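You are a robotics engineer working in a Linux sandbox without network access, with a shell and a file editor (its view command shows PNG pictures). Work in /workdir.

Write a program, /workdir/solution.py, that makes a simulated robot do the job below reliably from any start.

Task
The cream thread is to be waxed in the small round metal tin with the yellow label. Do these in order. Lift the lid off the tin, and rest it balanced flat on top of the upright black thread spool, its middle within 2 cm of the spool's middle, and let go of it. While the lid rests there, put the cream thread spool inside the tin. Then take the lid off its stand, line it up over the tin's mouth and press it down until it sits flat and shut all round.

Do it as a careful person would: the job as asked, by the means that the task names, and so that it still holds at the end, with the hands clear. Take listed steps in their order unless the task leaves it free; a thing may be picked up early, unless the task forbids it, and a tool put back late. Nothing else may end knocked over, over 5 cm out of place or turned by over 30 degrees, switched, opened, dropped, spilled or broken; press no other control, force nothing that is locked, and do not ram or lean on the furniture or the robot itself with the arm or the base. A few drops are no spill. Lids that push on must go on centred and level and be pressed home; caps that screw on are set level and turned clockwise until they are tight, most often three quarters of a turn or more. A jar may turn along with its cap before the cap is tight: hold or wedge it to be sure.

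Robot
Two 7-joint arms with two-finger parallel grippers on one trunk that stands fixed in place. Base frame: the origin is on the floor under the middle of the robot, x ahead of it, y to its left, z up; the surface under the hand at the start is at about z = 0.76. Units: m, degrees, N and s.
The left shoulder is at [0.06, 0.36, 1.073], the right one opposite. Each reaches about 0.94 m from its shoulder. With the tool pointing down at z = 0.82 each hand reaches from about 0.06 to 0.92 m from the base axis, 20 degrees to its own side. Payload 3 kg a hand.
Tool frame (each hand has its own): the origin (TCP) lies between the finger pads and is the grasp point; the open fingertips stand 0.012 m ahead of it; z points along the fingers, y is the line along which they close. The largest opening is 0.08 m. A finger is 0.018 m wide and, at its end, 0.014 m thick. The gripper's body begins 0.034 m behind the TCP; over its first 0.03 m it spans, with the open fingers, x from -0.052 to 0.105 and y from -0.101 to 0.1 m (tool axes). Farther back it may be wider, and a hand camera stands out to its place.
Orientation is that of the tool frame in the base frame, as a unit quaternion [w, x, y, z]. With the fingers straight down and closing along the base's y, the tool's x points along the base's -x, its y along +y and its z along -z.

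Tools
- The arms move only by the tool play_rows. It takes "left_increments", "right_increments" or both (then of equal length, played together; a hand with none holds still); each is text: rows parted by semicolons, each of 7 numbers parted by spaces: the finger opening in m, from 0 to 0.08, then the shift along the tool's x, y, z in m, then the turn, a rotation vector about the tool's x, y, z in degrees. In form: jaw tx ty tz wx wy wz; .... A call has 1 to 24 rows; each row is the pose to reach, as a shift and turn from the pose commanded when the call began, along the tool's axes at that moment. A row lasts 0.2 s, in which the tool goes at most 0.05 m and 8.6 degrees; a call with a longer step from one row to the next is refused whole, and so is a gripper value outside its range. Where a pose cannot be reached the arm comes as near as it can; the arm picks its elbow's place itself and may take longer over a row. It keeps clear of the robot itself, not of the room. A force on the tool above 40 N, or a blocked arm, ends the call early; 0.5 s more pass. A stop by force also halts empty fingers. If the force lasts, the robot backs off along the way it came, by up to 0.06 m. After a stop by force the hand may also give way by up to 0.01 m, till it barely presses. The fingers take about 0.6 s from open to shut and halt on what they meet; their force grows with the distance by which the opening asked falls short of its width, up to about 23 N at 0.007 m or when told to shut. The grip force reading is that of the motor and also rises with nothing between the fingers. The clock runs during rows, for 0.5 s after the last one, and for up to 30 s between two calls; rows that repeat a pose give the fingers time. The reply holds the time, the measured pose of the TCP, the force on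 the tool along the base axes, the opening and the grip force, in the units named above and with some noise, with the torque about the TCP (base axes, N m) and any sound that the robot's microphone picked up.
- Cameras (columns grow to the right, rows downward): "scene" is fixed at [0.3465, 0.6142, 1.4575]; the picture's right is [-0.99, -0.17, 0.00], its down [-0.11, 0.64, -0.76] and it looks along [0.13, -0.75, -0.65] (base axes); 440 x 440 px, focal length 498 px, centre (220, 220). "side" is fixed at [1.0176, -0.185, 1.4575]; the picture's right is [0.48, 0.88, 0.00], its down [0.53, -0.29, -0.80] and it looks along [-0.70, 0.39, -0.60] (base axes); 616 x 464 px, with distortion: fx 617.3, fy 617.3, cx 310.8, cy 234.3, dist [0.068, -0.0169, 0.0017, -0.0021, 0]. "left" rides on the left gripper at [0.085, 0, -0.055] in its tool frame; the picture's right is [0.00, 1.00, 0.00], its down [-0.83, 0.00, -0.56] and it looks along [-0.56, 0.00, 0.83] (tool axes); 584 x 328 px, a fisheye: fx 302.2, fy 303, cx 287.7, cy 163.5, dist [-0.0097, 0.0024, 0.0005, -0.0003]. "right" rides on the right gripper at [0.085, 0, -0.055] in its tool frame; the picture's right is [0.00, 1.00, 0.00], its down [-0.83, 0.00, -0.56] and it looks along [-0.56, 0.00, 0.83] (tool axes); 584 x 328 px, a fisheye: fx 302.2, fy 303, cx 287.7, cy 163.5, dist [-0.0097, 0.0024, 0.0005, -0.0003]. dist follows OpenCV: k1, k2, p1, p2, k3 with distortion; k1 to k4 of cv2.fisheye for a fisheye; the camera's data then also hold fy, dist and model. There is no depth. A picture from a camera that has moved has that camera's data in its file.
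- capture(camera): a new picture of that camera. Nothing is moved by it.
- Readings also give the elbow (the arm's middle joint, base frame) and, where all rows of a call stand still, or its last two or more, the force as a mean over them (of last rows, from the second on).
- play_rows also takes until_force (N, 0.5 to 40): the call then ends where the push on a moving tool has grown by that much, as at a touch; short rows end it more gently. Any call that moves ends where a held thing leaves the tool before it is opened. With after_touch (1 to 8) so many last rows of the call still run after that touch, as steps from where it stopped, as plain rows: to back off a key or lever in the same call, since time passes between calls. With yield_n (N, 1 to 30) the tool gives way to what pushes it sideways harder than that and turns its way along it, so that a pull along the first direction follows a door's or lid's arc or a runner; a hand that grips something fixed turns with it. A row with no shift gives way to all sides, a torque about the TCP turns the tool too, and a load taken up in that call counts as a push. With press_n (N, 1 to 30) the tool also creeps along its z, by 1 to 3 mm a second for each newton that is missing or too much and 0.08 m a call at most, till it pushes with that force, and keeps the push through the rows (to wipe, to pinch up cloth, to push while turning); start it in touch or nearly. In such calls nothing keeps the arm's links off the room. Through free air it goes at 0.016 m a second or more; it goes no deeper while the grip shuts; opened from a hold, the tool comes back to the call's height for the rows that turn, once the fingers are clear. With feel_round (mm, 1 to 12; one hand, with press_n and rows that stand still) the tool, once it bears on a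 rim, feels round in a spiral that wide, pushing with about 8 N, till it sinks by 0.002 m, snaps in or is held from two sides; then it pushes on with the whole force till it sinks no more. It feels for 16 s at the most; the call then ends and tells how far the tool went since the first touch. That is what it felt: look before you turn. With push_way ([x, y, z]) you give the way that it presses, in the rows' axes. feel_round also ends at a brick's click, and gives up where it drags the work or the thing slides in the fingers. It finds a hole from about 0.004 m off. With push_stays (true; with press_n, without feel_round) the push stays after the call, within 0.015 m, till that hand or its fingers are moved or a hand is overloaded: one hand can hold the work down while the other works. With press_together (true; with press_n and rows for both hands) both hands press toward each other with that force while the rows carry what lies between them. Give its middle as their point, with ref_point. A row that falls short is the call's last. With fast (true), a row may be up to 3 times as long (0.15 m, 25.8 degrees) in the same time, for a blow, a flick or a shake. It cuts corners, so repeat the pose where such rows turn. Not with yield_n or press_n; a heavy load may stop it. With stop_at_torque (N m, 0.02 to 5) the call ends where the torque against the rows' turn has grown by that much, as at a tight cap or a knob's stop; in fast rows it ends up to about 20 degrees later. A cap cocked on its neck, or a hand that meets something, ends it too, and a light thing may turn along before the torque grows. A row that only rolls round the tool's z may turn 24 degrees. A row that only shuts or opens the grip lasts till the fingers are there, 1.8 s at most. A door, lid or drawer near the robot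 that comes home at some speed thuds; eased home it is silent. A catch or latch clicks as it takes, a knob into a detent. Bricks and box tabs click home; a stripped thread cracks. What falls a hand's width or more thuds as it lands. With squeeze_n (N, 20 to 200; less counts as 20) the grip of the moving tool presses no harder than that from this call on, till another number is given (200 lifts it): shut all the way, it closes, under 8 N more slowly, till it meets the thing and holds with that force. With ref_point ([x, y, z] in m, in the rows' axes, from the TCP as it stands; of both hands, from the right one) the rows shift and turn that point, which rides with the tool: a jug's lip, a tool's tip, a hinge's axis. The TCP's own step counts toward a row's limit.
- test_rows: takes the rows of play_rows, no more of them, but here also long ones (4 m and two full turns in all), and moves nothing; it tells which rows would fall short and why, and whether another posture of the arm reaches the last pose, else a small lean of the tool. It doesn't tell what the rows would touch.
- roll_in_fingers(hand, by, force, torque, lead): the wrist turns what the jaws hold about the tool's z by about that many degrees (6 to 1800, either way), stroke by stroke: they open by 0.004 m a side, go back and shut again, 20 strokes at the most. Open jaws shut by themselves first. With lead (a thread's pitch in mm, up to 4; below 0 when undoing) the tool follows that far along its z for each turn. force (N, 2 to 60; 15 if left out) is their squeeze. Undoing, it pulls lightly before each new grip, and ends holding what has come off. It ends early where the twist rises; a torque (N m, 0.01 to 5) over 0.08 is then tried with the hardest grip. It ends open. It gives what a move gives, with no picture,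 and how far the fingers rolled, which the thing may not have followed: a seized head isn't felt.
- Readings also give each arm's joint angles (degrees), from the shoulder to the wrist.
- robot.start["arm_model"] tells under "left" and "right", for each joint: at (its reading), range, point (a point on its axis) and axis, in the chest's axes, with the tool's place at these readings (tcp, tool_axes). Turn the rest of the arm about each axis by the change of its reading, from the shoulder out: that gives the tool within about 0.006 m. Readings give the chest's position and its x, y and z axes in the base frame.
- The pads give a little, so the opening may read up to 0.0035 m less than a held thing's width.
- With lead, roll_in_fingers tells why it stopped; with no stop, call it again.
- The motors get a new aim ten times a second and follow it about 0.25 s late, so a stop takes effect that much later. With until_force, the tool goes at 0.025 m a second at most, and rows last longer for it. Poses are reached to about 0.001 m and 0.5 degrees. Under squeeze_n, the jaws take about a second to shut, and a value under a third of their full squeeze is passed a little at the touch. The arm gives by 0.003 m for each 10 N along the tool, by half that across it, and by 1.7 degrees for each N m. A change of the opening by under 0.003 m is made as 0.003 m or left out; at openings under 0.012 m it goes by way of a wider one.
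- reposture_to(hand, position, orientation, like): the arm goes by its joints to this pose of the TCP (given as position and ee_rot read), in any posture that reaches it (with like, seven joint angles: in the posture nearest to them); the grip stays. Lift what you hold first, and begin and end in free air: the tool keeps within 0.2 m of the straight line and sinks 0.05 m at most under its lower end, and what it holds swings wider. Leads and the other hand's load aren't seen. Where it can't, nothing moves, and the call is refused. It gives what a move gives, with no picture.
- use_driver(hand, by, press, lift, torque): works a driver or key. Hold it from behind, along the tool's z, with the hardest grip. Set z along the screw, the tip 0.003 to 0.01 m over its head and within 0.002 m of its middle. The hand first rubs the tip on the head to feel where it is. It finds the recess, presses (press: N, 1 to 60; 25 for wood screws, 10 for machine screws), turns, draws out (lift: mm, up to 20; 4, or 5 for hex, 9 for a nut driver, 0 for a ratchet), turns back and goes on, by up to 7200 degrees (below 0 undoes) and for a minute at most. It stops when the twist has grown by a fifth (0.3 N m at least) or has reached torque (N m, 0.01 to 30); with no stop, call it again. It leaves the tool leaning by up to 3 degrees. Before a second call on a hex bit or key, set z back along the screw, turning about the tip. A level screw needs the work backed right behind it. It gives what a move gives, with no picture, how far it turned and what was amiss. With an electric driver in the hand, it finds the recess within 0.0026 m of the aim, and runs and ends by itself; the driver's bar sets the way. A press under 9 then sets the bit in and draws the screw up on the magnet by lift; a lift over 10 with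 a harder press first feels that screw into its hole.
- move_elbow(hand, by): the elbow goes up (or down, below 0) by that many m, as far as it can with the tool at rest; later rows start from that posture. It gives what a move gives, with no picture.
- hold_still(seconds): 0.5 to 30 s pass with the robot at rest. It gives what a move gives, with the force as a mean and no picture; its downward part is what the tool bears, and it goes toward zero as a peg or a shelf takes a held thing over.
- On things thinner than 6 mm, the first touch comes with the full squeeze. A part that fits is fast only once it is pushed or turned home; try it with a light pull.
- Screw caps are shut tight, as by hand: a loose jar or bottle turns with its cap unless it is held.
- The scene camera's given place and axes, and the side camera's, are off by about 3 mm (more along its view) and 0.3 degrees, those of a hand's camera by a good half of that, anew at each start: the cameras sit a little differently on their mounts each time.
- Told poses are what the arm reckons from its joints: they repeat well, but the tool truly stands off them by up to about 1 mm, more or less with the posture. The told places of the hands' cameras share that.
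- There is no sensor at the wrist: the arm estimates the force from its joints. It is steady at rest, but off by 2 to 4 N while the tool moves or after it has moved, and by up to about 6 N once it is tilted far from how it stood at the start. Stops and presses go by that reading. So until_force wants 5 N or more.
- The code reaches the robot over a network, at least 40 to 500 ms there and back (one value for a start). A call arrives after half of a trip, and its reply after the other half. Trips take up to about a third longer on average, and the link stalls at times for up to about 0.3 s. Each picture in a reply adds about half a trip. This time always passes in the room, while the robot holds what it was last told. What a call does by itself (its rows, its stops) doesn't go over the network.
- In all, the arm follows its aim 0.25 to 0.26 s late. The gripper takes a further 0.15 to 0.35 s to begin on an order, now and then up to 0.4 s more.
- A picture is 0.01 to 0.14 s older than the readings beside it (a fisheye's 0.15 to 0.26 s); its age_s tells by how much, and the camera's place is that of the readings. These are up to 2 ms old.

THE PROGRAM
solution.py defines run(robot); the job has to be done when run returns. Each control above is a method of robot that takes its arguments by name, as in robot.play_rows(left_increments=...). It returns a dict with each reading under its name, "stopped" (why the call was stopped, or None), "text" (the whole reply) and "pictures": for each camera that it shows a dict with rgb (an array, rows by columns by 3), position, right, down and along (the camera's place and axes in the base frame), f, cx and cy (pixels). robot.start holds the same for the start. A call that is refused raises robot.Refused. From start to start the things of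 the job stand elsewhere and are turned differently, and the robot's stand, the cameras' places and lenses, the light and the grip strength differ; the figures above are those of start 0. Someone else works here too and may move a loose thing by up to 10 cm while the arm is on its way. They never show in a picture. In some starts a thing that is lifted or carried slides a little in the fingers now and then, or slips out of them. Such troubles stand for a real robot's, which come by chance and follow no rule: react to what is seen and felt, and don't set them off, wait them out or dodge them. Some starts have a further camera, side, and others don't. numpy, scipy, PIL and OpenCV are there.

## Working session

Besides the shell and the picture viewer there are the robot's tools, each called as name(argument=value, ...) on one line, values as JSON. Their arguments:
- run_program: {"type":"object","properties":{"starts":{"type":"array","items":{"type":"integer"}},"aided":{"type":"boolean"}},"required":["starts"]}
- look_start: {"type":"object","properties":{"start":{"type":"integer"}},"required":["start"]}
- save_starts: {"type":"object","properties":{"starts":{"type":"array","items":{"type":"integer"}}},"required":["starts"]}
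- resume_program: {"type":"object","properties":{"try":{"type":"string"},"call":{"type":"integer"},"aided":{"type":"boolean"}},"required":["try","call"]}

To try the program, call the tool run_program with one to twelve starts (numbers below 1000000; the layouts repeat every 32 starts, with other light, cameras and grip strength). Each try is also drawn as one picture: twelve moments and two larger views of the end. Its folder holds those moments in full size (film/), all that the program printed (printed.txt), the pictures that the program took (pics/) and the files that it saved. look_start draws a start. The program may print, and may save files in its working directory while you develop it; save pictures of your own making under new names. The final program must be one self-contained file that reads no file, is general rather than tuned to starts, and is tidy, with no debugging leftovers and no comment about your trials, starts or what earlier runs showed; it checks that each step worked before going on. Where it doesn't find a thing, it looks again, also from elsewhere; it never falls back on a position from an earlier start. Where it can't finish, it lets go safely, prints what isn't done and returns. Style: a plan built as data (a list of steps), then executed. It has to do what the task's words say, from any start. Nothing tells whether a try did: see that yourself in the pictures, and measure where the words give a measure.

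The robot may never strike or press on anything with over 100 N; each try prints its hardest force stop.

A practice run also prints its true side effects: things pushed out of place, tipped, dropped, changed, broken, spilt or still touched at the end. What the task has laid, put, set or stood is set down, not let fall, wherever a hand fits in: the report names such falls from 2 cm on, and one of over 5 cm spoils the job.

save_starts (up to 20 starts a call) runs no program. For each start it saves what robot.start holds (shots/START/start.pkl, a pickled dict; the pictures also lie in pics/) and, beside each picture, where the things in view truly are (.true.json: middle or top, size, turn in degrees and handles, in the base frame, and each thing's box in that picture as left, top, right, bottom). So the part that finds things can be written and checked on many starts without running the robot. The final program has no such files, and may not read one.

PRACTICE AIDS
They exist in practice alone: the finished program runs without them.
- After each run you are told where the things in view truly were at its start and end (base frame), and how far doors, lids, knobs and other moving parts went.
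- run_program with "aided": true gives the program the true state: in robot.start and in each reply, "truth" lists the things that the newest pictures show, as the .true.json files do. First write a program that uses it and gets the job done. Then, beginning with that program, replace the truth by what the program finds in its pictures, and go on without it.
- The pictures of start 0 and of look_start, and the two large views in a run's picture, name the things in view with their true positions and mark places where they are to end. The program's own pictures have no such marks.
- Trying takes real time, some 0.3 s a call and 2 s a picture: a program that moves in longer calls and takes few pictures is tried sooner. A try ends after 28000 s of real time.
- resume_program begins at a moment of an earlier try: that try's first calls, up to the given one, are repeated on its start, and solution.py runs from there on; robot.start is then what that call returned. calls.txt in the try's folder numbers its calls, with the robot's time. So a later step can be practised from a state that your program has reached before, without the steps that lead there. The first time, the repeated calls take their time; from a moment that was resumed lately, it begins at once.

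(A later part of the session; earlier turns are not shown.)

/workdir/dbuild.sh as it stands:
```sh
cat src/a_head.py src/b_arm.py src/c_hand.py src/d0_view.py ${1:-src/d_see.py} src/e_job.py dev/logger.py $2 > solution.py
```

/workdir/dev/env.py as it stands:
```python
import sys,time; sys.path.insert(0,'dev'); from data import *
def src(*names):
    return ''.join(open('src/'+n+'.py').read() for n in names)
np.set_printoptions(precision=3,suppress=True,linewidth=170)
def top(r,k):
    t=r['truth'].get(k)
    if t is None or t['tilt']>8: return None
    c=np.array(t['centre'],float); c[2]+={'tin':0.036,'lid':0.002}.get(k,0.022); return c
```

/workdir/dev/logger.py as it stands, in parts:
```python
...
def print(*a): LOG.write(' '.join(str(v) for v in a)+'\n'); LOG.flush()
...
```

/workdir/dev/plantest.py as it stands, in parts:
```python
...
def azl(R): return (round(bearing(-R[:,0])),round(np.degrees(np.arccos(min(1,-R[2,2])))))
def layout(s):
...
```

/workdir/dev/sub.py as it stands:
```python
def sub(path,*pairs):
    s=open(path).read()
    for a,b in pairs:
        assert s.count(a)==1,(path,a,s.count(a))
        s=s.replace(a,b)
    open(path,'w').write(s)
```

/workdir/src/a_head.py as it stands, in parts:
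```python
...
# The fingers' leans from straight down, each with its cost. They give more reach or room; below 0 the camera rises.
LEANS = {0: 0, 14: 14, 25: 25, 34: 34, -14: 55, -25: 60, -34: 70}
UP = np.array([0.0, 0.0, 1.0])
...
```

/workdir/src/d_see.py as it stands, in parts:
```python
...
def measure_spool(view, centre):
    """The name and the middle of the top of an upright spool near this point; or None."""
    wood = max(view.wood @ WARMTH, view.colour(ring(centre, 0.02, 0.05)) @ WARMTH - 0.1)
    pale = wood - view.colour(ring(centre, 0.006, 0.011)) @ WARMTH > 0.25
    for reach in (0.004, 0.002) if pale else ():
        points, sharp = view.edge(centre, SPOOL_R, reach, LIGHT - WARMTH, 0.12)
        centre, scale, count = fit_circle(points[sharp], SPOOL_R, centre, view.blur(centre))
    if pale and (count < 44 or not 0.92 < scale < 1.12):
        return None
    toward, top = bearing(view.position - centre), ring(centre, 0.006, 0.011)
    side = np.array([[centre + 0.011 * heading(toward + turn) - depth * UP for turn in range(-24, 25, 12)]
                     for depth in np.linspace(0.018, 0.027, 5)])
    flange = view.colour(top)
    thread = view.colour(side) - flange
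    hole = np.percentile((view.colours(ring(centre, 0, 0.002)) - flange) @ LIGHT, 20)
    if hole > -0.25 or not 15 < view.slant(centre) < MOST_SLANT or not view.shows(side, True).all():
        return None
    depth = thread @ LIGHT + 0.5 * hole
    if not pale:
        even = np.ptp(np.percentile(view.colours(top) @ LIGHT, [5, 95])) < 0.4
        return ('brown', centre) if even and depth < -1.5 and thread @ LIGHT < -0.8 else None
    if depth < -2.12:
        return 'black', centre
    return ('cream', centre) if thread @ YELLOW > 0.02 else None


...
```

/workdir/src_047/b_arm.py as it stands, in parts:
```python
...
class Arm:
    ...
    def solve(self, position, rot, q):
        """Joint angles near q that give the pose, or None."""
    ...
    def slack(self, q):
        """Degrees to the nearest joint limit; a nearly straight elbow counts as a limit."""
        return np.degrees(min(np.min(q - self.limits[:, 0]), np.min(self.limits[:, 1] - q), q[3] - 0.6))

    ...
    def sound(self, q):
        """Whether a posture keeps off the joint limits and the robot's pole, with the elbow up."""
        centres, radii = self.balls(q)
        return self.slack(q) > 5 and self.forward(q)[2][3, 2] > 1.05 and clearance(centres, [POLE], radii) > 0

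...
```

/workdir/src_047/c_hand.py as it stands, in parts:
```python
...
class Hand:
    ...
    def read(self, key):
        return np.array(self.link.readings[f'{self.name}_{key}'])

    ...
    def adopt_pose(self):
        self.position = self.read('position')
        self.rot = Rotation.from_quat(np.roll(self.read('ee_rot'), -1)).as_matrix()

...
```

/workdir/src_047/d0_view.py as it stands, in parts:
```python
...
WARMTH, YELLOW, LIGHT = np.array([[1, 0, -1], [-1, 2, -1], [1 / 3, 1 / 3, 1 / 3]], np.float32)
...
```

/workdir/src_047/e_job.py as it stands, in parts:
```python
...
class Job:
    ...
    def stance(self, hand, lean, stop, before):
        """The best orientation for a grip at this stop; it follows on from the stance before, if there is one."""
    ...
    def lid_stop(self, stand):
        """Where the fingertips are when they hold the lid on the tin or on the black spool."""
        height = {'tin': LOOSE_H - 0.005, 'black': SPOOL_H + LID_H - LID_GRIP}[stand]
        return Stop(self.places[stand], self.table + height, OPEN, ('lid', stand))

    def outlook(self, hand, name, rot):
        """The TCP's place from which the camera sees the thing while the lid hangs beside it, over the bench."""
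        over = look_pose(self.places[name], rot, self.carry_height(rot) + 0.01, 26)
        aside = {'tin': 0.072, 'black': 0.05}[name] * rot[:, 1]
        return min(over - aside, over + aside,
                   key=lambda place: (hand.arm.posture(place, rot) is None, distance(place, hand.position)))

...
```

```bash
cd /workdir && python - <<'E'
exec(open('dev/sub.py').read())
sub('src/d_see.py',
("    if pale and (count < 44 or not 0.92 < scale < 1.12):","    if pale and (count < 37 or not 0.92 < scale < 1.15):"),
("""        return 'black', centre
    return ('cream', centre) if thread @ YELLOW > 0.02 else None""","""        return 'black', centre      # so dark a thread needs less proof from the outline
    return ('cream', centre) if count >= 44 and scale < 1.12 and thread @ YELLOW > 0.02 else None"""))
E
python dev/evalpar.py 039,040,042,046 "FALSE [bc]" | tail -8; cat dev/plantest.py
```

```text
Counter({'FALSE tin': 23, 'miss cream': 14, 'miss tin': 8, 'miss black': 5, 'miss brown': 4, 'miss lid': 2})
exec(open('dev/env.py').read()); exec(src('a_head','b_arm','c_hand','d0_view','d_see','e_job'))
import pickle
class R: pass
def azl(R): return (round(bearing(-R[:,0])),round(np.degrees(np.arccos(min(1,-R[2,2])))))
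def layout(s):
    r=R(); r.start=pickle.load(open(f'shots/{s}/start.pkl','rb')); job=Job(r); sp=[]
    for f in sorted(glob.glob(f'shots/{s}/**/*.true.json',recursive=True)):
        t=json.load(open(f)); t=t if isinstance(t,list) else t['things']
        for x in t:
            c=np.array(x['centre'])
            if x['name']=='lid': job.places['lid']=at(c,.8354); job.places['tin']=at(c,.831)
            if x['name']=='thread spool':
                if x['yaw']==-90: job.places['brown']=at(c,.803)
                elif all(distance(c,p)>.01 for p in sp): sp.append(at(c,.803))
    sp.sort(key=lambda p:-p[1]); job.places['black'],job.places['cream']=sp
    return job
if __name__=='__main__':
  job=layout(0)
  for h in job.hands:
    print(h.name,np.degrees(h.arm.limits[3]),'park',[(p,None if q is None else np.degrees(q).round()) for p in (PARKED,[.38,.5,1.08],[.4,.52,1.08]) for q in [h.arm.posture(np.array(p)*[1,h.side,1],orientation(0))]])
    for lane in SWEEP_LANES:
        for x,lean in SWEEP_STATIONS:
            q=h.arm.posture(np.array([x,h.side*lane,SWEEP_Z]),orientation(0,lean)); print(lane,x,None if q is None else np.degrees(q).round())
  for s in range(32):
    job=layout(s); out=[]; t=time.time()
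    def f(*stops):
        try: h,st=job.reach(*stops); out.append(h.name[0]+str([azl(x.rot) for x in st]).replace(' ','')+'%.0f/%.0f'%(max(x.cost for x in st),max(np.degrees(x.q[3]) for x in st))); h.mount=0
        except Setback: out.append('NONE')
    f(job.top_stop())
    try: h,p,az,*qs=job.hold_plan(); out.append('hold %s %d %.0f %.0f'%(h.name[0],az,np.degrees(qs[0][3]),np.degrees(qs[1][3])))
    except Setback: out.append('NOHOLD')
    f(job.lid_stop('tin'),job.lid_stop('black')); job.places['lid']=job.places['black']+LID_H*UP
    f(Stop(job.places['cream'],.794,.052,('cream',)),job.mouth_stop()); del job.places['cream']
    f(job.lid_stop('black'),job.lid_stop('tin'))
    print(s,job.places['tin'][:2],*out,'%.1fs'%(time.time()-t))
```

```bash
cd /workdir && cat > /tmp/p17.py <<'E'
__name__='x'
exec(open('dev/plantest.py').read())
for s in (17,20,1,21,2,27):
    job=layout(s)
    stops=(job.lid_stop('tin'),job.lid_stop('black'))
    print('layout',s,job.places['tin'][:2],job.places['black'][:2])
    for h in job.hands:
        for lean in LEANS:
            a=job.stance(h,lean,stops[0],None); b=a and job.stance(h,lean,stops[1],a)
            if a and b:
                o=job.outlook(h,'black',b.rot) if h.adopt_pose() is None else None
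                q=h.arm.solve(o,b.rot,b.q)
                print('  ',h.name,lean,azl(a.rot),azl(b.rot),'%.0f'%((a.cost+b.cost)/2+LEANS[lean]),np.degrees(a.q).round(),np.degrees(b.q).round(),'sound',h.arm.sound(b.q),'outlook',None if q is None else (round(h.arm.slack(q)),h.arm.sound(q)))
            elif lean in (0,14): print('  ',h.name,lean,bool(a),bool(b))
E
python /tmp/p17.py | cut -c1-190 | grep -v " -34 \| 34 "
```

```text
layout 17 [ 0.359 -0.148] [0.361 0.202]
   left 0 True False
   left 14 True False
   left -25 (0, 25) (0, 25) 72 [ 47.  33.   8. 106.  19.  58.  42.] [ 28.   9.  -4. 151.  16.  44.  11.] sound True outlook (23, True)
   right 0 False False
   right 14 True False
   right 25 (30, 25) (60, 25) 46 [ 104.   12.  -56.  151.  144.    1. -123.] [ 87.  38. -19. 116.  63.   6. -48.] sound True outlook (40, True)
   right -14 (-20, 14) (0, 14) 74 [-57. -36.  96. 152.  62.  56.   7.] [-73. -61. 120.  96.  67.  73.  24.] sound False outlook (40, False)
   right -25 (0, 25) (0, 25) 71 [ 31.   6.   0. 147.  17.  49.  17.] [50. 43.  8. 94. 18. 59. 45.] sound True outlook (62, True)
layout 20 [ 0.242 -0.089] [0.375 0.207]
   left 0 True False
   left 14 True False
   left 25 (0, 25) (90, 25) 57 [113.  17. -41. 143. -38.  21. 108.] [123.  50. -72. 152.  49.  44.  94.] sound False outlook (3, np.False_)
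   left -25 (0, 25) (0, 25) 71 [ 56.  18.   7. 131.  28.  47.  40.] [ 33.  11. -10. 149.  16.  45.   9.] sound True outlook (18, True)
   right 0 False False
   right 14 False False
   right -25 (10, 25) (0, 25) 79 [-39. -31.  94. 153.  54.  64.  -2.] [-83. -64. 122.  86.  69.  86.  23.] sound False outlook (36, False)
layout 1 [ 0.38  -0.211] [0.357 0.024]
   left 0 (0, 0) (0, 0) 11 [ 57.  35.   4. 103.  -3.  42.  63.] [ 48.  15.   0. 147.  -0.  18.  49.] sound True outlook (10, True)
   left 14 (0, 14) (0, 14) 28 [ 65.  34.  -3. 108. -20.  34.  78.] [ 70.  16. -23. 150. -33.   7.  81.] sound True outlook (4, np.False_)
   left 25 (0, 25) (0, 25) 42 [ 72.  34. -10. 110. -35.  31.  94.] [106.  26. -56. 151. -44.  -2. 100.] sound True outlook (14, True)
   left -14 (0, 14) (0, 14) 63 [52. 38.  7. 96.  9. 53. 52.] [ 41.  17.   5. 140.  16.  34.  33.] sound True outlook (20, True)
   left -25 (0, 25) (0, 25) 65 [49. 43.  8. 89. 17. 64. 46.] [ 39.  20.   5. 134.  21.  47.  26.] sound True outlook (29, True)
   right 0 False False
   right 14 (-100, 14) (-160, 14) 56 [ 113.  -60.  -92.  152.  -77.   77. -179.] [ 156.  -70. -105.  126.  -67.   71. -108.] sound True outlook (20, True)
   right 25 (30, 25) (20, 25) 48 [  64.    4.  -31.  153.  150.    1. -147.] [ 85.  31. -18. 124. 135. -14. -87.] sound True outlook (14, True)
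   right -14 (0, 14) (0, 14) 73 [-65. -31.  95. 153.  51.  52. -14.] [-65. -47. 115. 129.  64.  62.   6.] sound False outlook (30, False)
   right -25 (0, 25) (0, 25) 70 [ 21.   5.   1. 149.  12.  50.  12.] [ 36.  24.  11. 127.  18.  48.  32.] sound True outlook (35, True)
layout 21 [ 0.264 -0.135] [0.357 0.12 ]
   left 0 True False
   left 14 (0, 14) (80, 14) 36 [ 75.  19.  -7. 132. -25.  26.  92.] [123.  36. -69. 151.  46.  34.  93.] sound True outlook (17, False)
   left 25 (0, 25) (70, 25) 47 [115.  26. -43. 135. -20.  21.  94.] [128.  44. -69. 150.  38.  36.  95.] sound True outlook (20, False)
   left -14 (0, 14) (0, 14) 68 [ 59.  21.   7. 126.  16.  40.  52.] [ 41.  10.  -3. 152.  18.  31.  22.] sound True outlook (21, True)
   left -25 (0, 25) (0, 25) 69 [ 55.  24.   8. 121.  25.  50.  44.] [ 38.  13.  -3. 145.  21.  45.  17.] sound True outlook (30, True)
   right 0 False False
   right 14 False False
layout 2 [ 0.277 -0.112] [0.451 0.163]
   left 0 (0, 0) (0, 0) 11 [ 63.  18.   2. 134.  -1.  29.  66.] [ 37.  14.  -8. 149.   7.  18.  22.] sound True outlook (20, True)
   left 14 (0, 14) (0, 14) 30 [ 73.  17.  -7. 136. -27.  24.  91.] [ 44.  15. -22. 153. -36.   0.  60.] sound True outlook (11, True)
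   left 25 (0, 25) (40, 25) 47 [113.  23. -44. 138. -26.  19.  96.] [ 96.  29. -58. 153.  -4.   7.  86.] sound True outlook (16, True)
   left -14 (0, 14) (0, 14) 62 [ 57.  20.   6. 129.  16.  39.  49.] [ 33.  16.  -7. 140.  13.  37.  14.] sound True outlook (32, True)
   left -25 (0, 25) (0, 25) 65 [ 53.  23.   7. 124.  25.  50.  41.] [ 31.  20.  -7. 132.  16.  52.  12.] sound True outlook (43, True)
   right 0 False False
   right 14 False False
   right -25 (0, 25) (0, 25) 78 [-47. -32.  95. 152.  55.  64.  -0.] [-92. -66. 122.  82.  67.  89.  18.] sound True outlook (33, True)
layout 27 [ 0.245 -0.121] [0.439 0.176]
   left 0 (0, 0) (0, 0) 13 [ 67.  17.   2. 134.  -1.  28.  70.] [ 39.  13. -11. 152.   9.  16.  20.] sound True outlook (17, True)
   left 14 (0, 14) (-40, 14) 31 [ 80.  17. -11. 136. -25.  24.  93.] [ -6.  17.  19. 153. -58.  -2.  30.] sound True outlook (0, np.False_)
   left 25 (0, 25) (60, 25) 49 [116.  23. -43. 138. -26.  21. 100.] [103.  33. -61. 150.  14.  19.  90.] sound True outlook (20, True)
   left -14 (0, 14) (0, 14) 64 [ 60.  19.   6. 130.  18.  38.  52.] [ 34.  15.  -8. 143.  14.  36.  13.] sound True outlook (29, True)
   left -25 (0, 25) (0, 25) 65 [ 56.  22.   8. 125.  26.  48.  43.] [ 32.  19.  -8. 135.  16.  51.  10.] sound True outlook (39, True)
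   right 0 False False
   right 14 False False
```

```bash
cd /workdir && sed -i 's/^def azl(R): .*/def azl(R): return (round(bearing(-R[:,0])),round(np.degrees(np.arcsin(-R[2,0]))))/' dev/plantest.py && python dev/plantest.py | tail -32 | sed 's/ [0-9.]*s$//; s/\])[0-9]*\//]/g; s/\][0-9]*\/[0-9]*/]/g' > /tmp/pa.txt
python - <<'E'
exec(open('dev/sub.py').read())
sub('src/a_head.py',("LEANS = {0: 0, 14: 14, 25: 25, 34: 34, -14: 55, -25: 60, -34: 70}","LEANS = {0: 0, 14: 14, -14: 21, 25: 25, -25: 30, 34: 34, -34: 70}"))
E
python dev/plantest.py | tail -32 | sed 's/ [0-9.]*s$//; s/\])[0-9]*\//]/g; s/\][0-9]*\/[0-9]*/]/g' > /tmp/pb.txt; diff /tmp/pa.txt /tmp/pb.txt; cat dev/falltest.py | head -30
```

```text
11c11
< 10 [ 0.309 -0.057] l[(0,0)] hold r -30 143 109 r[(0,0),(0,0)] l[(0,0),(0,0)] r[(0,14),(-70,14)]
---
> 10 [ 0.309 -0.057] l[(0,0)] hold r -30 143 109 r[(0,0),(0,0)] l[(0,0),(0,0)] r[(0,-14),(0,-14)]
14c14
< 13 [ 0.315 -0.095] l[(0,0)] hold l 15 125 135 l[(0,14),(90,14)] l[(0,0),(0,0)] l[(0,0),(0,0)]
---
> 13 [ 0.315 -0.095] l[(0,0)] hold l 15 125 135 l[(0,-14),(0,-14)] l[(0,0),(0,0)] l[(0,0),(0,0)]
18c18
< 17 [ 0.359 -0.148] l[(0,0)] hold l -30 129 144 r[(30,25),(60,25)] l[(0,0),(0,0)] l[(0,25),(-60,25)]
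---
> 17 [ 0.359 -0.148] l[(0,0)] hold l -30 129 144 l[(0,-25),(0,-25)] l[(0,0),(0,0)] l[(0,-25),(0,-25)]
21,22c21,22
< 20 [ 0.242 -0.089] l[(0,0)] hold r 120 160 149 l[(0,25),(90,25)] l[(0,0),(0,0)] l[(0,25),(-50,25)]
< 21 [ 0.264 -0.135] l[(0,0)] hold r 120 160 139 l[(0,14),(80,14)] l[(0,0),(0,0)] l[(0,0),(0,0)]
---
> 20 [ 0.242 -0.089] l[(0,0)] hold r 120 160 149 l[(0,-25),(0,-25)] l[(0,0),(0,0)] l[(0,-14),(0,-14)]
> 21 [ 0.264 -0.135] l[(0,0)] hold r 120 160 139 l[(0,-14),(0,-14)] l[(0,0),(0,0)] l[(0,0),(0,0)]
27c27
< 26 [ 0.275 -0.171] l[(0,0)] hold r 120 159 132 l[(0,14),(-80,14)] l[(0,0),(0,0)] l[(30,0),(0,0)]
---
> 26 [ 0.275 -0.171] l[(0,0)] hold r 120 159 132 l[(0,-14),(0,-14)] l[(0,0),(0,0)] l[(30,0),(0,0)]
import sys; args=sys.argv[1:]; sys.argv=sys.argv[:1]
exec(open('dev/plantest.py').read().split("if __name__")[0])
import multiprocessing as mp
def ok(job,*stops,**k):
    try: return str(job.reach(*stops,**k)[1][0].lean)
    except Setback: return 'X'
def one(s):
    job=layout(s); rng=np.random.default_rng(s); P=job.places; out=''
    n=0
    while n<12:
        p=P['tin']+(P['black']-P['tin'])*rng.uniform(-.1,1.2)+rng.normal(0,.05,3)
        if distance(p,P['tin'])<.074 or any(distance(p,P[k])<.052 for k in SPOOLS if k in P): continue
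        if min([distance(p,P['tin'])-.072]+[distance(p,P[k])-.05 for k in SPOOLS if k in P])>.02: continue
        n+=1; P['lid']=at(p,.7635)
        a=ok(job,job.taking_stop(),job.lid_stop('black')); out+=' '+a+('' if a!='X' else '/'+ok(job,job.taking_stop())+'(%.0f)'%(1000*distance(p,P['tin'])))
    return '%2d %s %s%s'%(s,P['tin'][:2].round(2),P['black'][:2].round(2),out)
with mp.Pool(2) as p:
    for r in p.imap(one,range(20)): print(r,flush=True)
```

```bash
cd /workdir && cat src/a_head.py src/b_arm.py src/c_hand.py src/d0_view.py src/d_see.py src/e_job.py > solution.py && awk 'length>120' solution.py; python -c "import ast;ast.parse(open('solution.py').read())"; cp -r src src_056; cp solution.py solution_056.py; diff solution_047.py solution.py
```

```text
36c36
< LEANS = {0: 0, 14: 14, 25: 25, 34: 34, -14: 55, -25: 60, -34: 70}
---
> LEANS = {0: 0, 14: 14, -14: 21, 25: 25, -25: 30, 34: 34, -34: 70}
568c568
<     if pale and (count < 44 or not 0.92 < scale < 1.12):
---
>     if pale and (count < 37 or not 0.92 < scale < 1.15):
583,584c583,584
<         return 'black', centre
<     return ('cream', centre) if thread @ YELLOW > 0.02 else None
---
>         return 'black', centre      # so dark a thread needs less proof from the outline
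>     return ('cream', centre) if count >= 44 and scale < 1.12 and thread @ YELLOW > 0.02 else None
```

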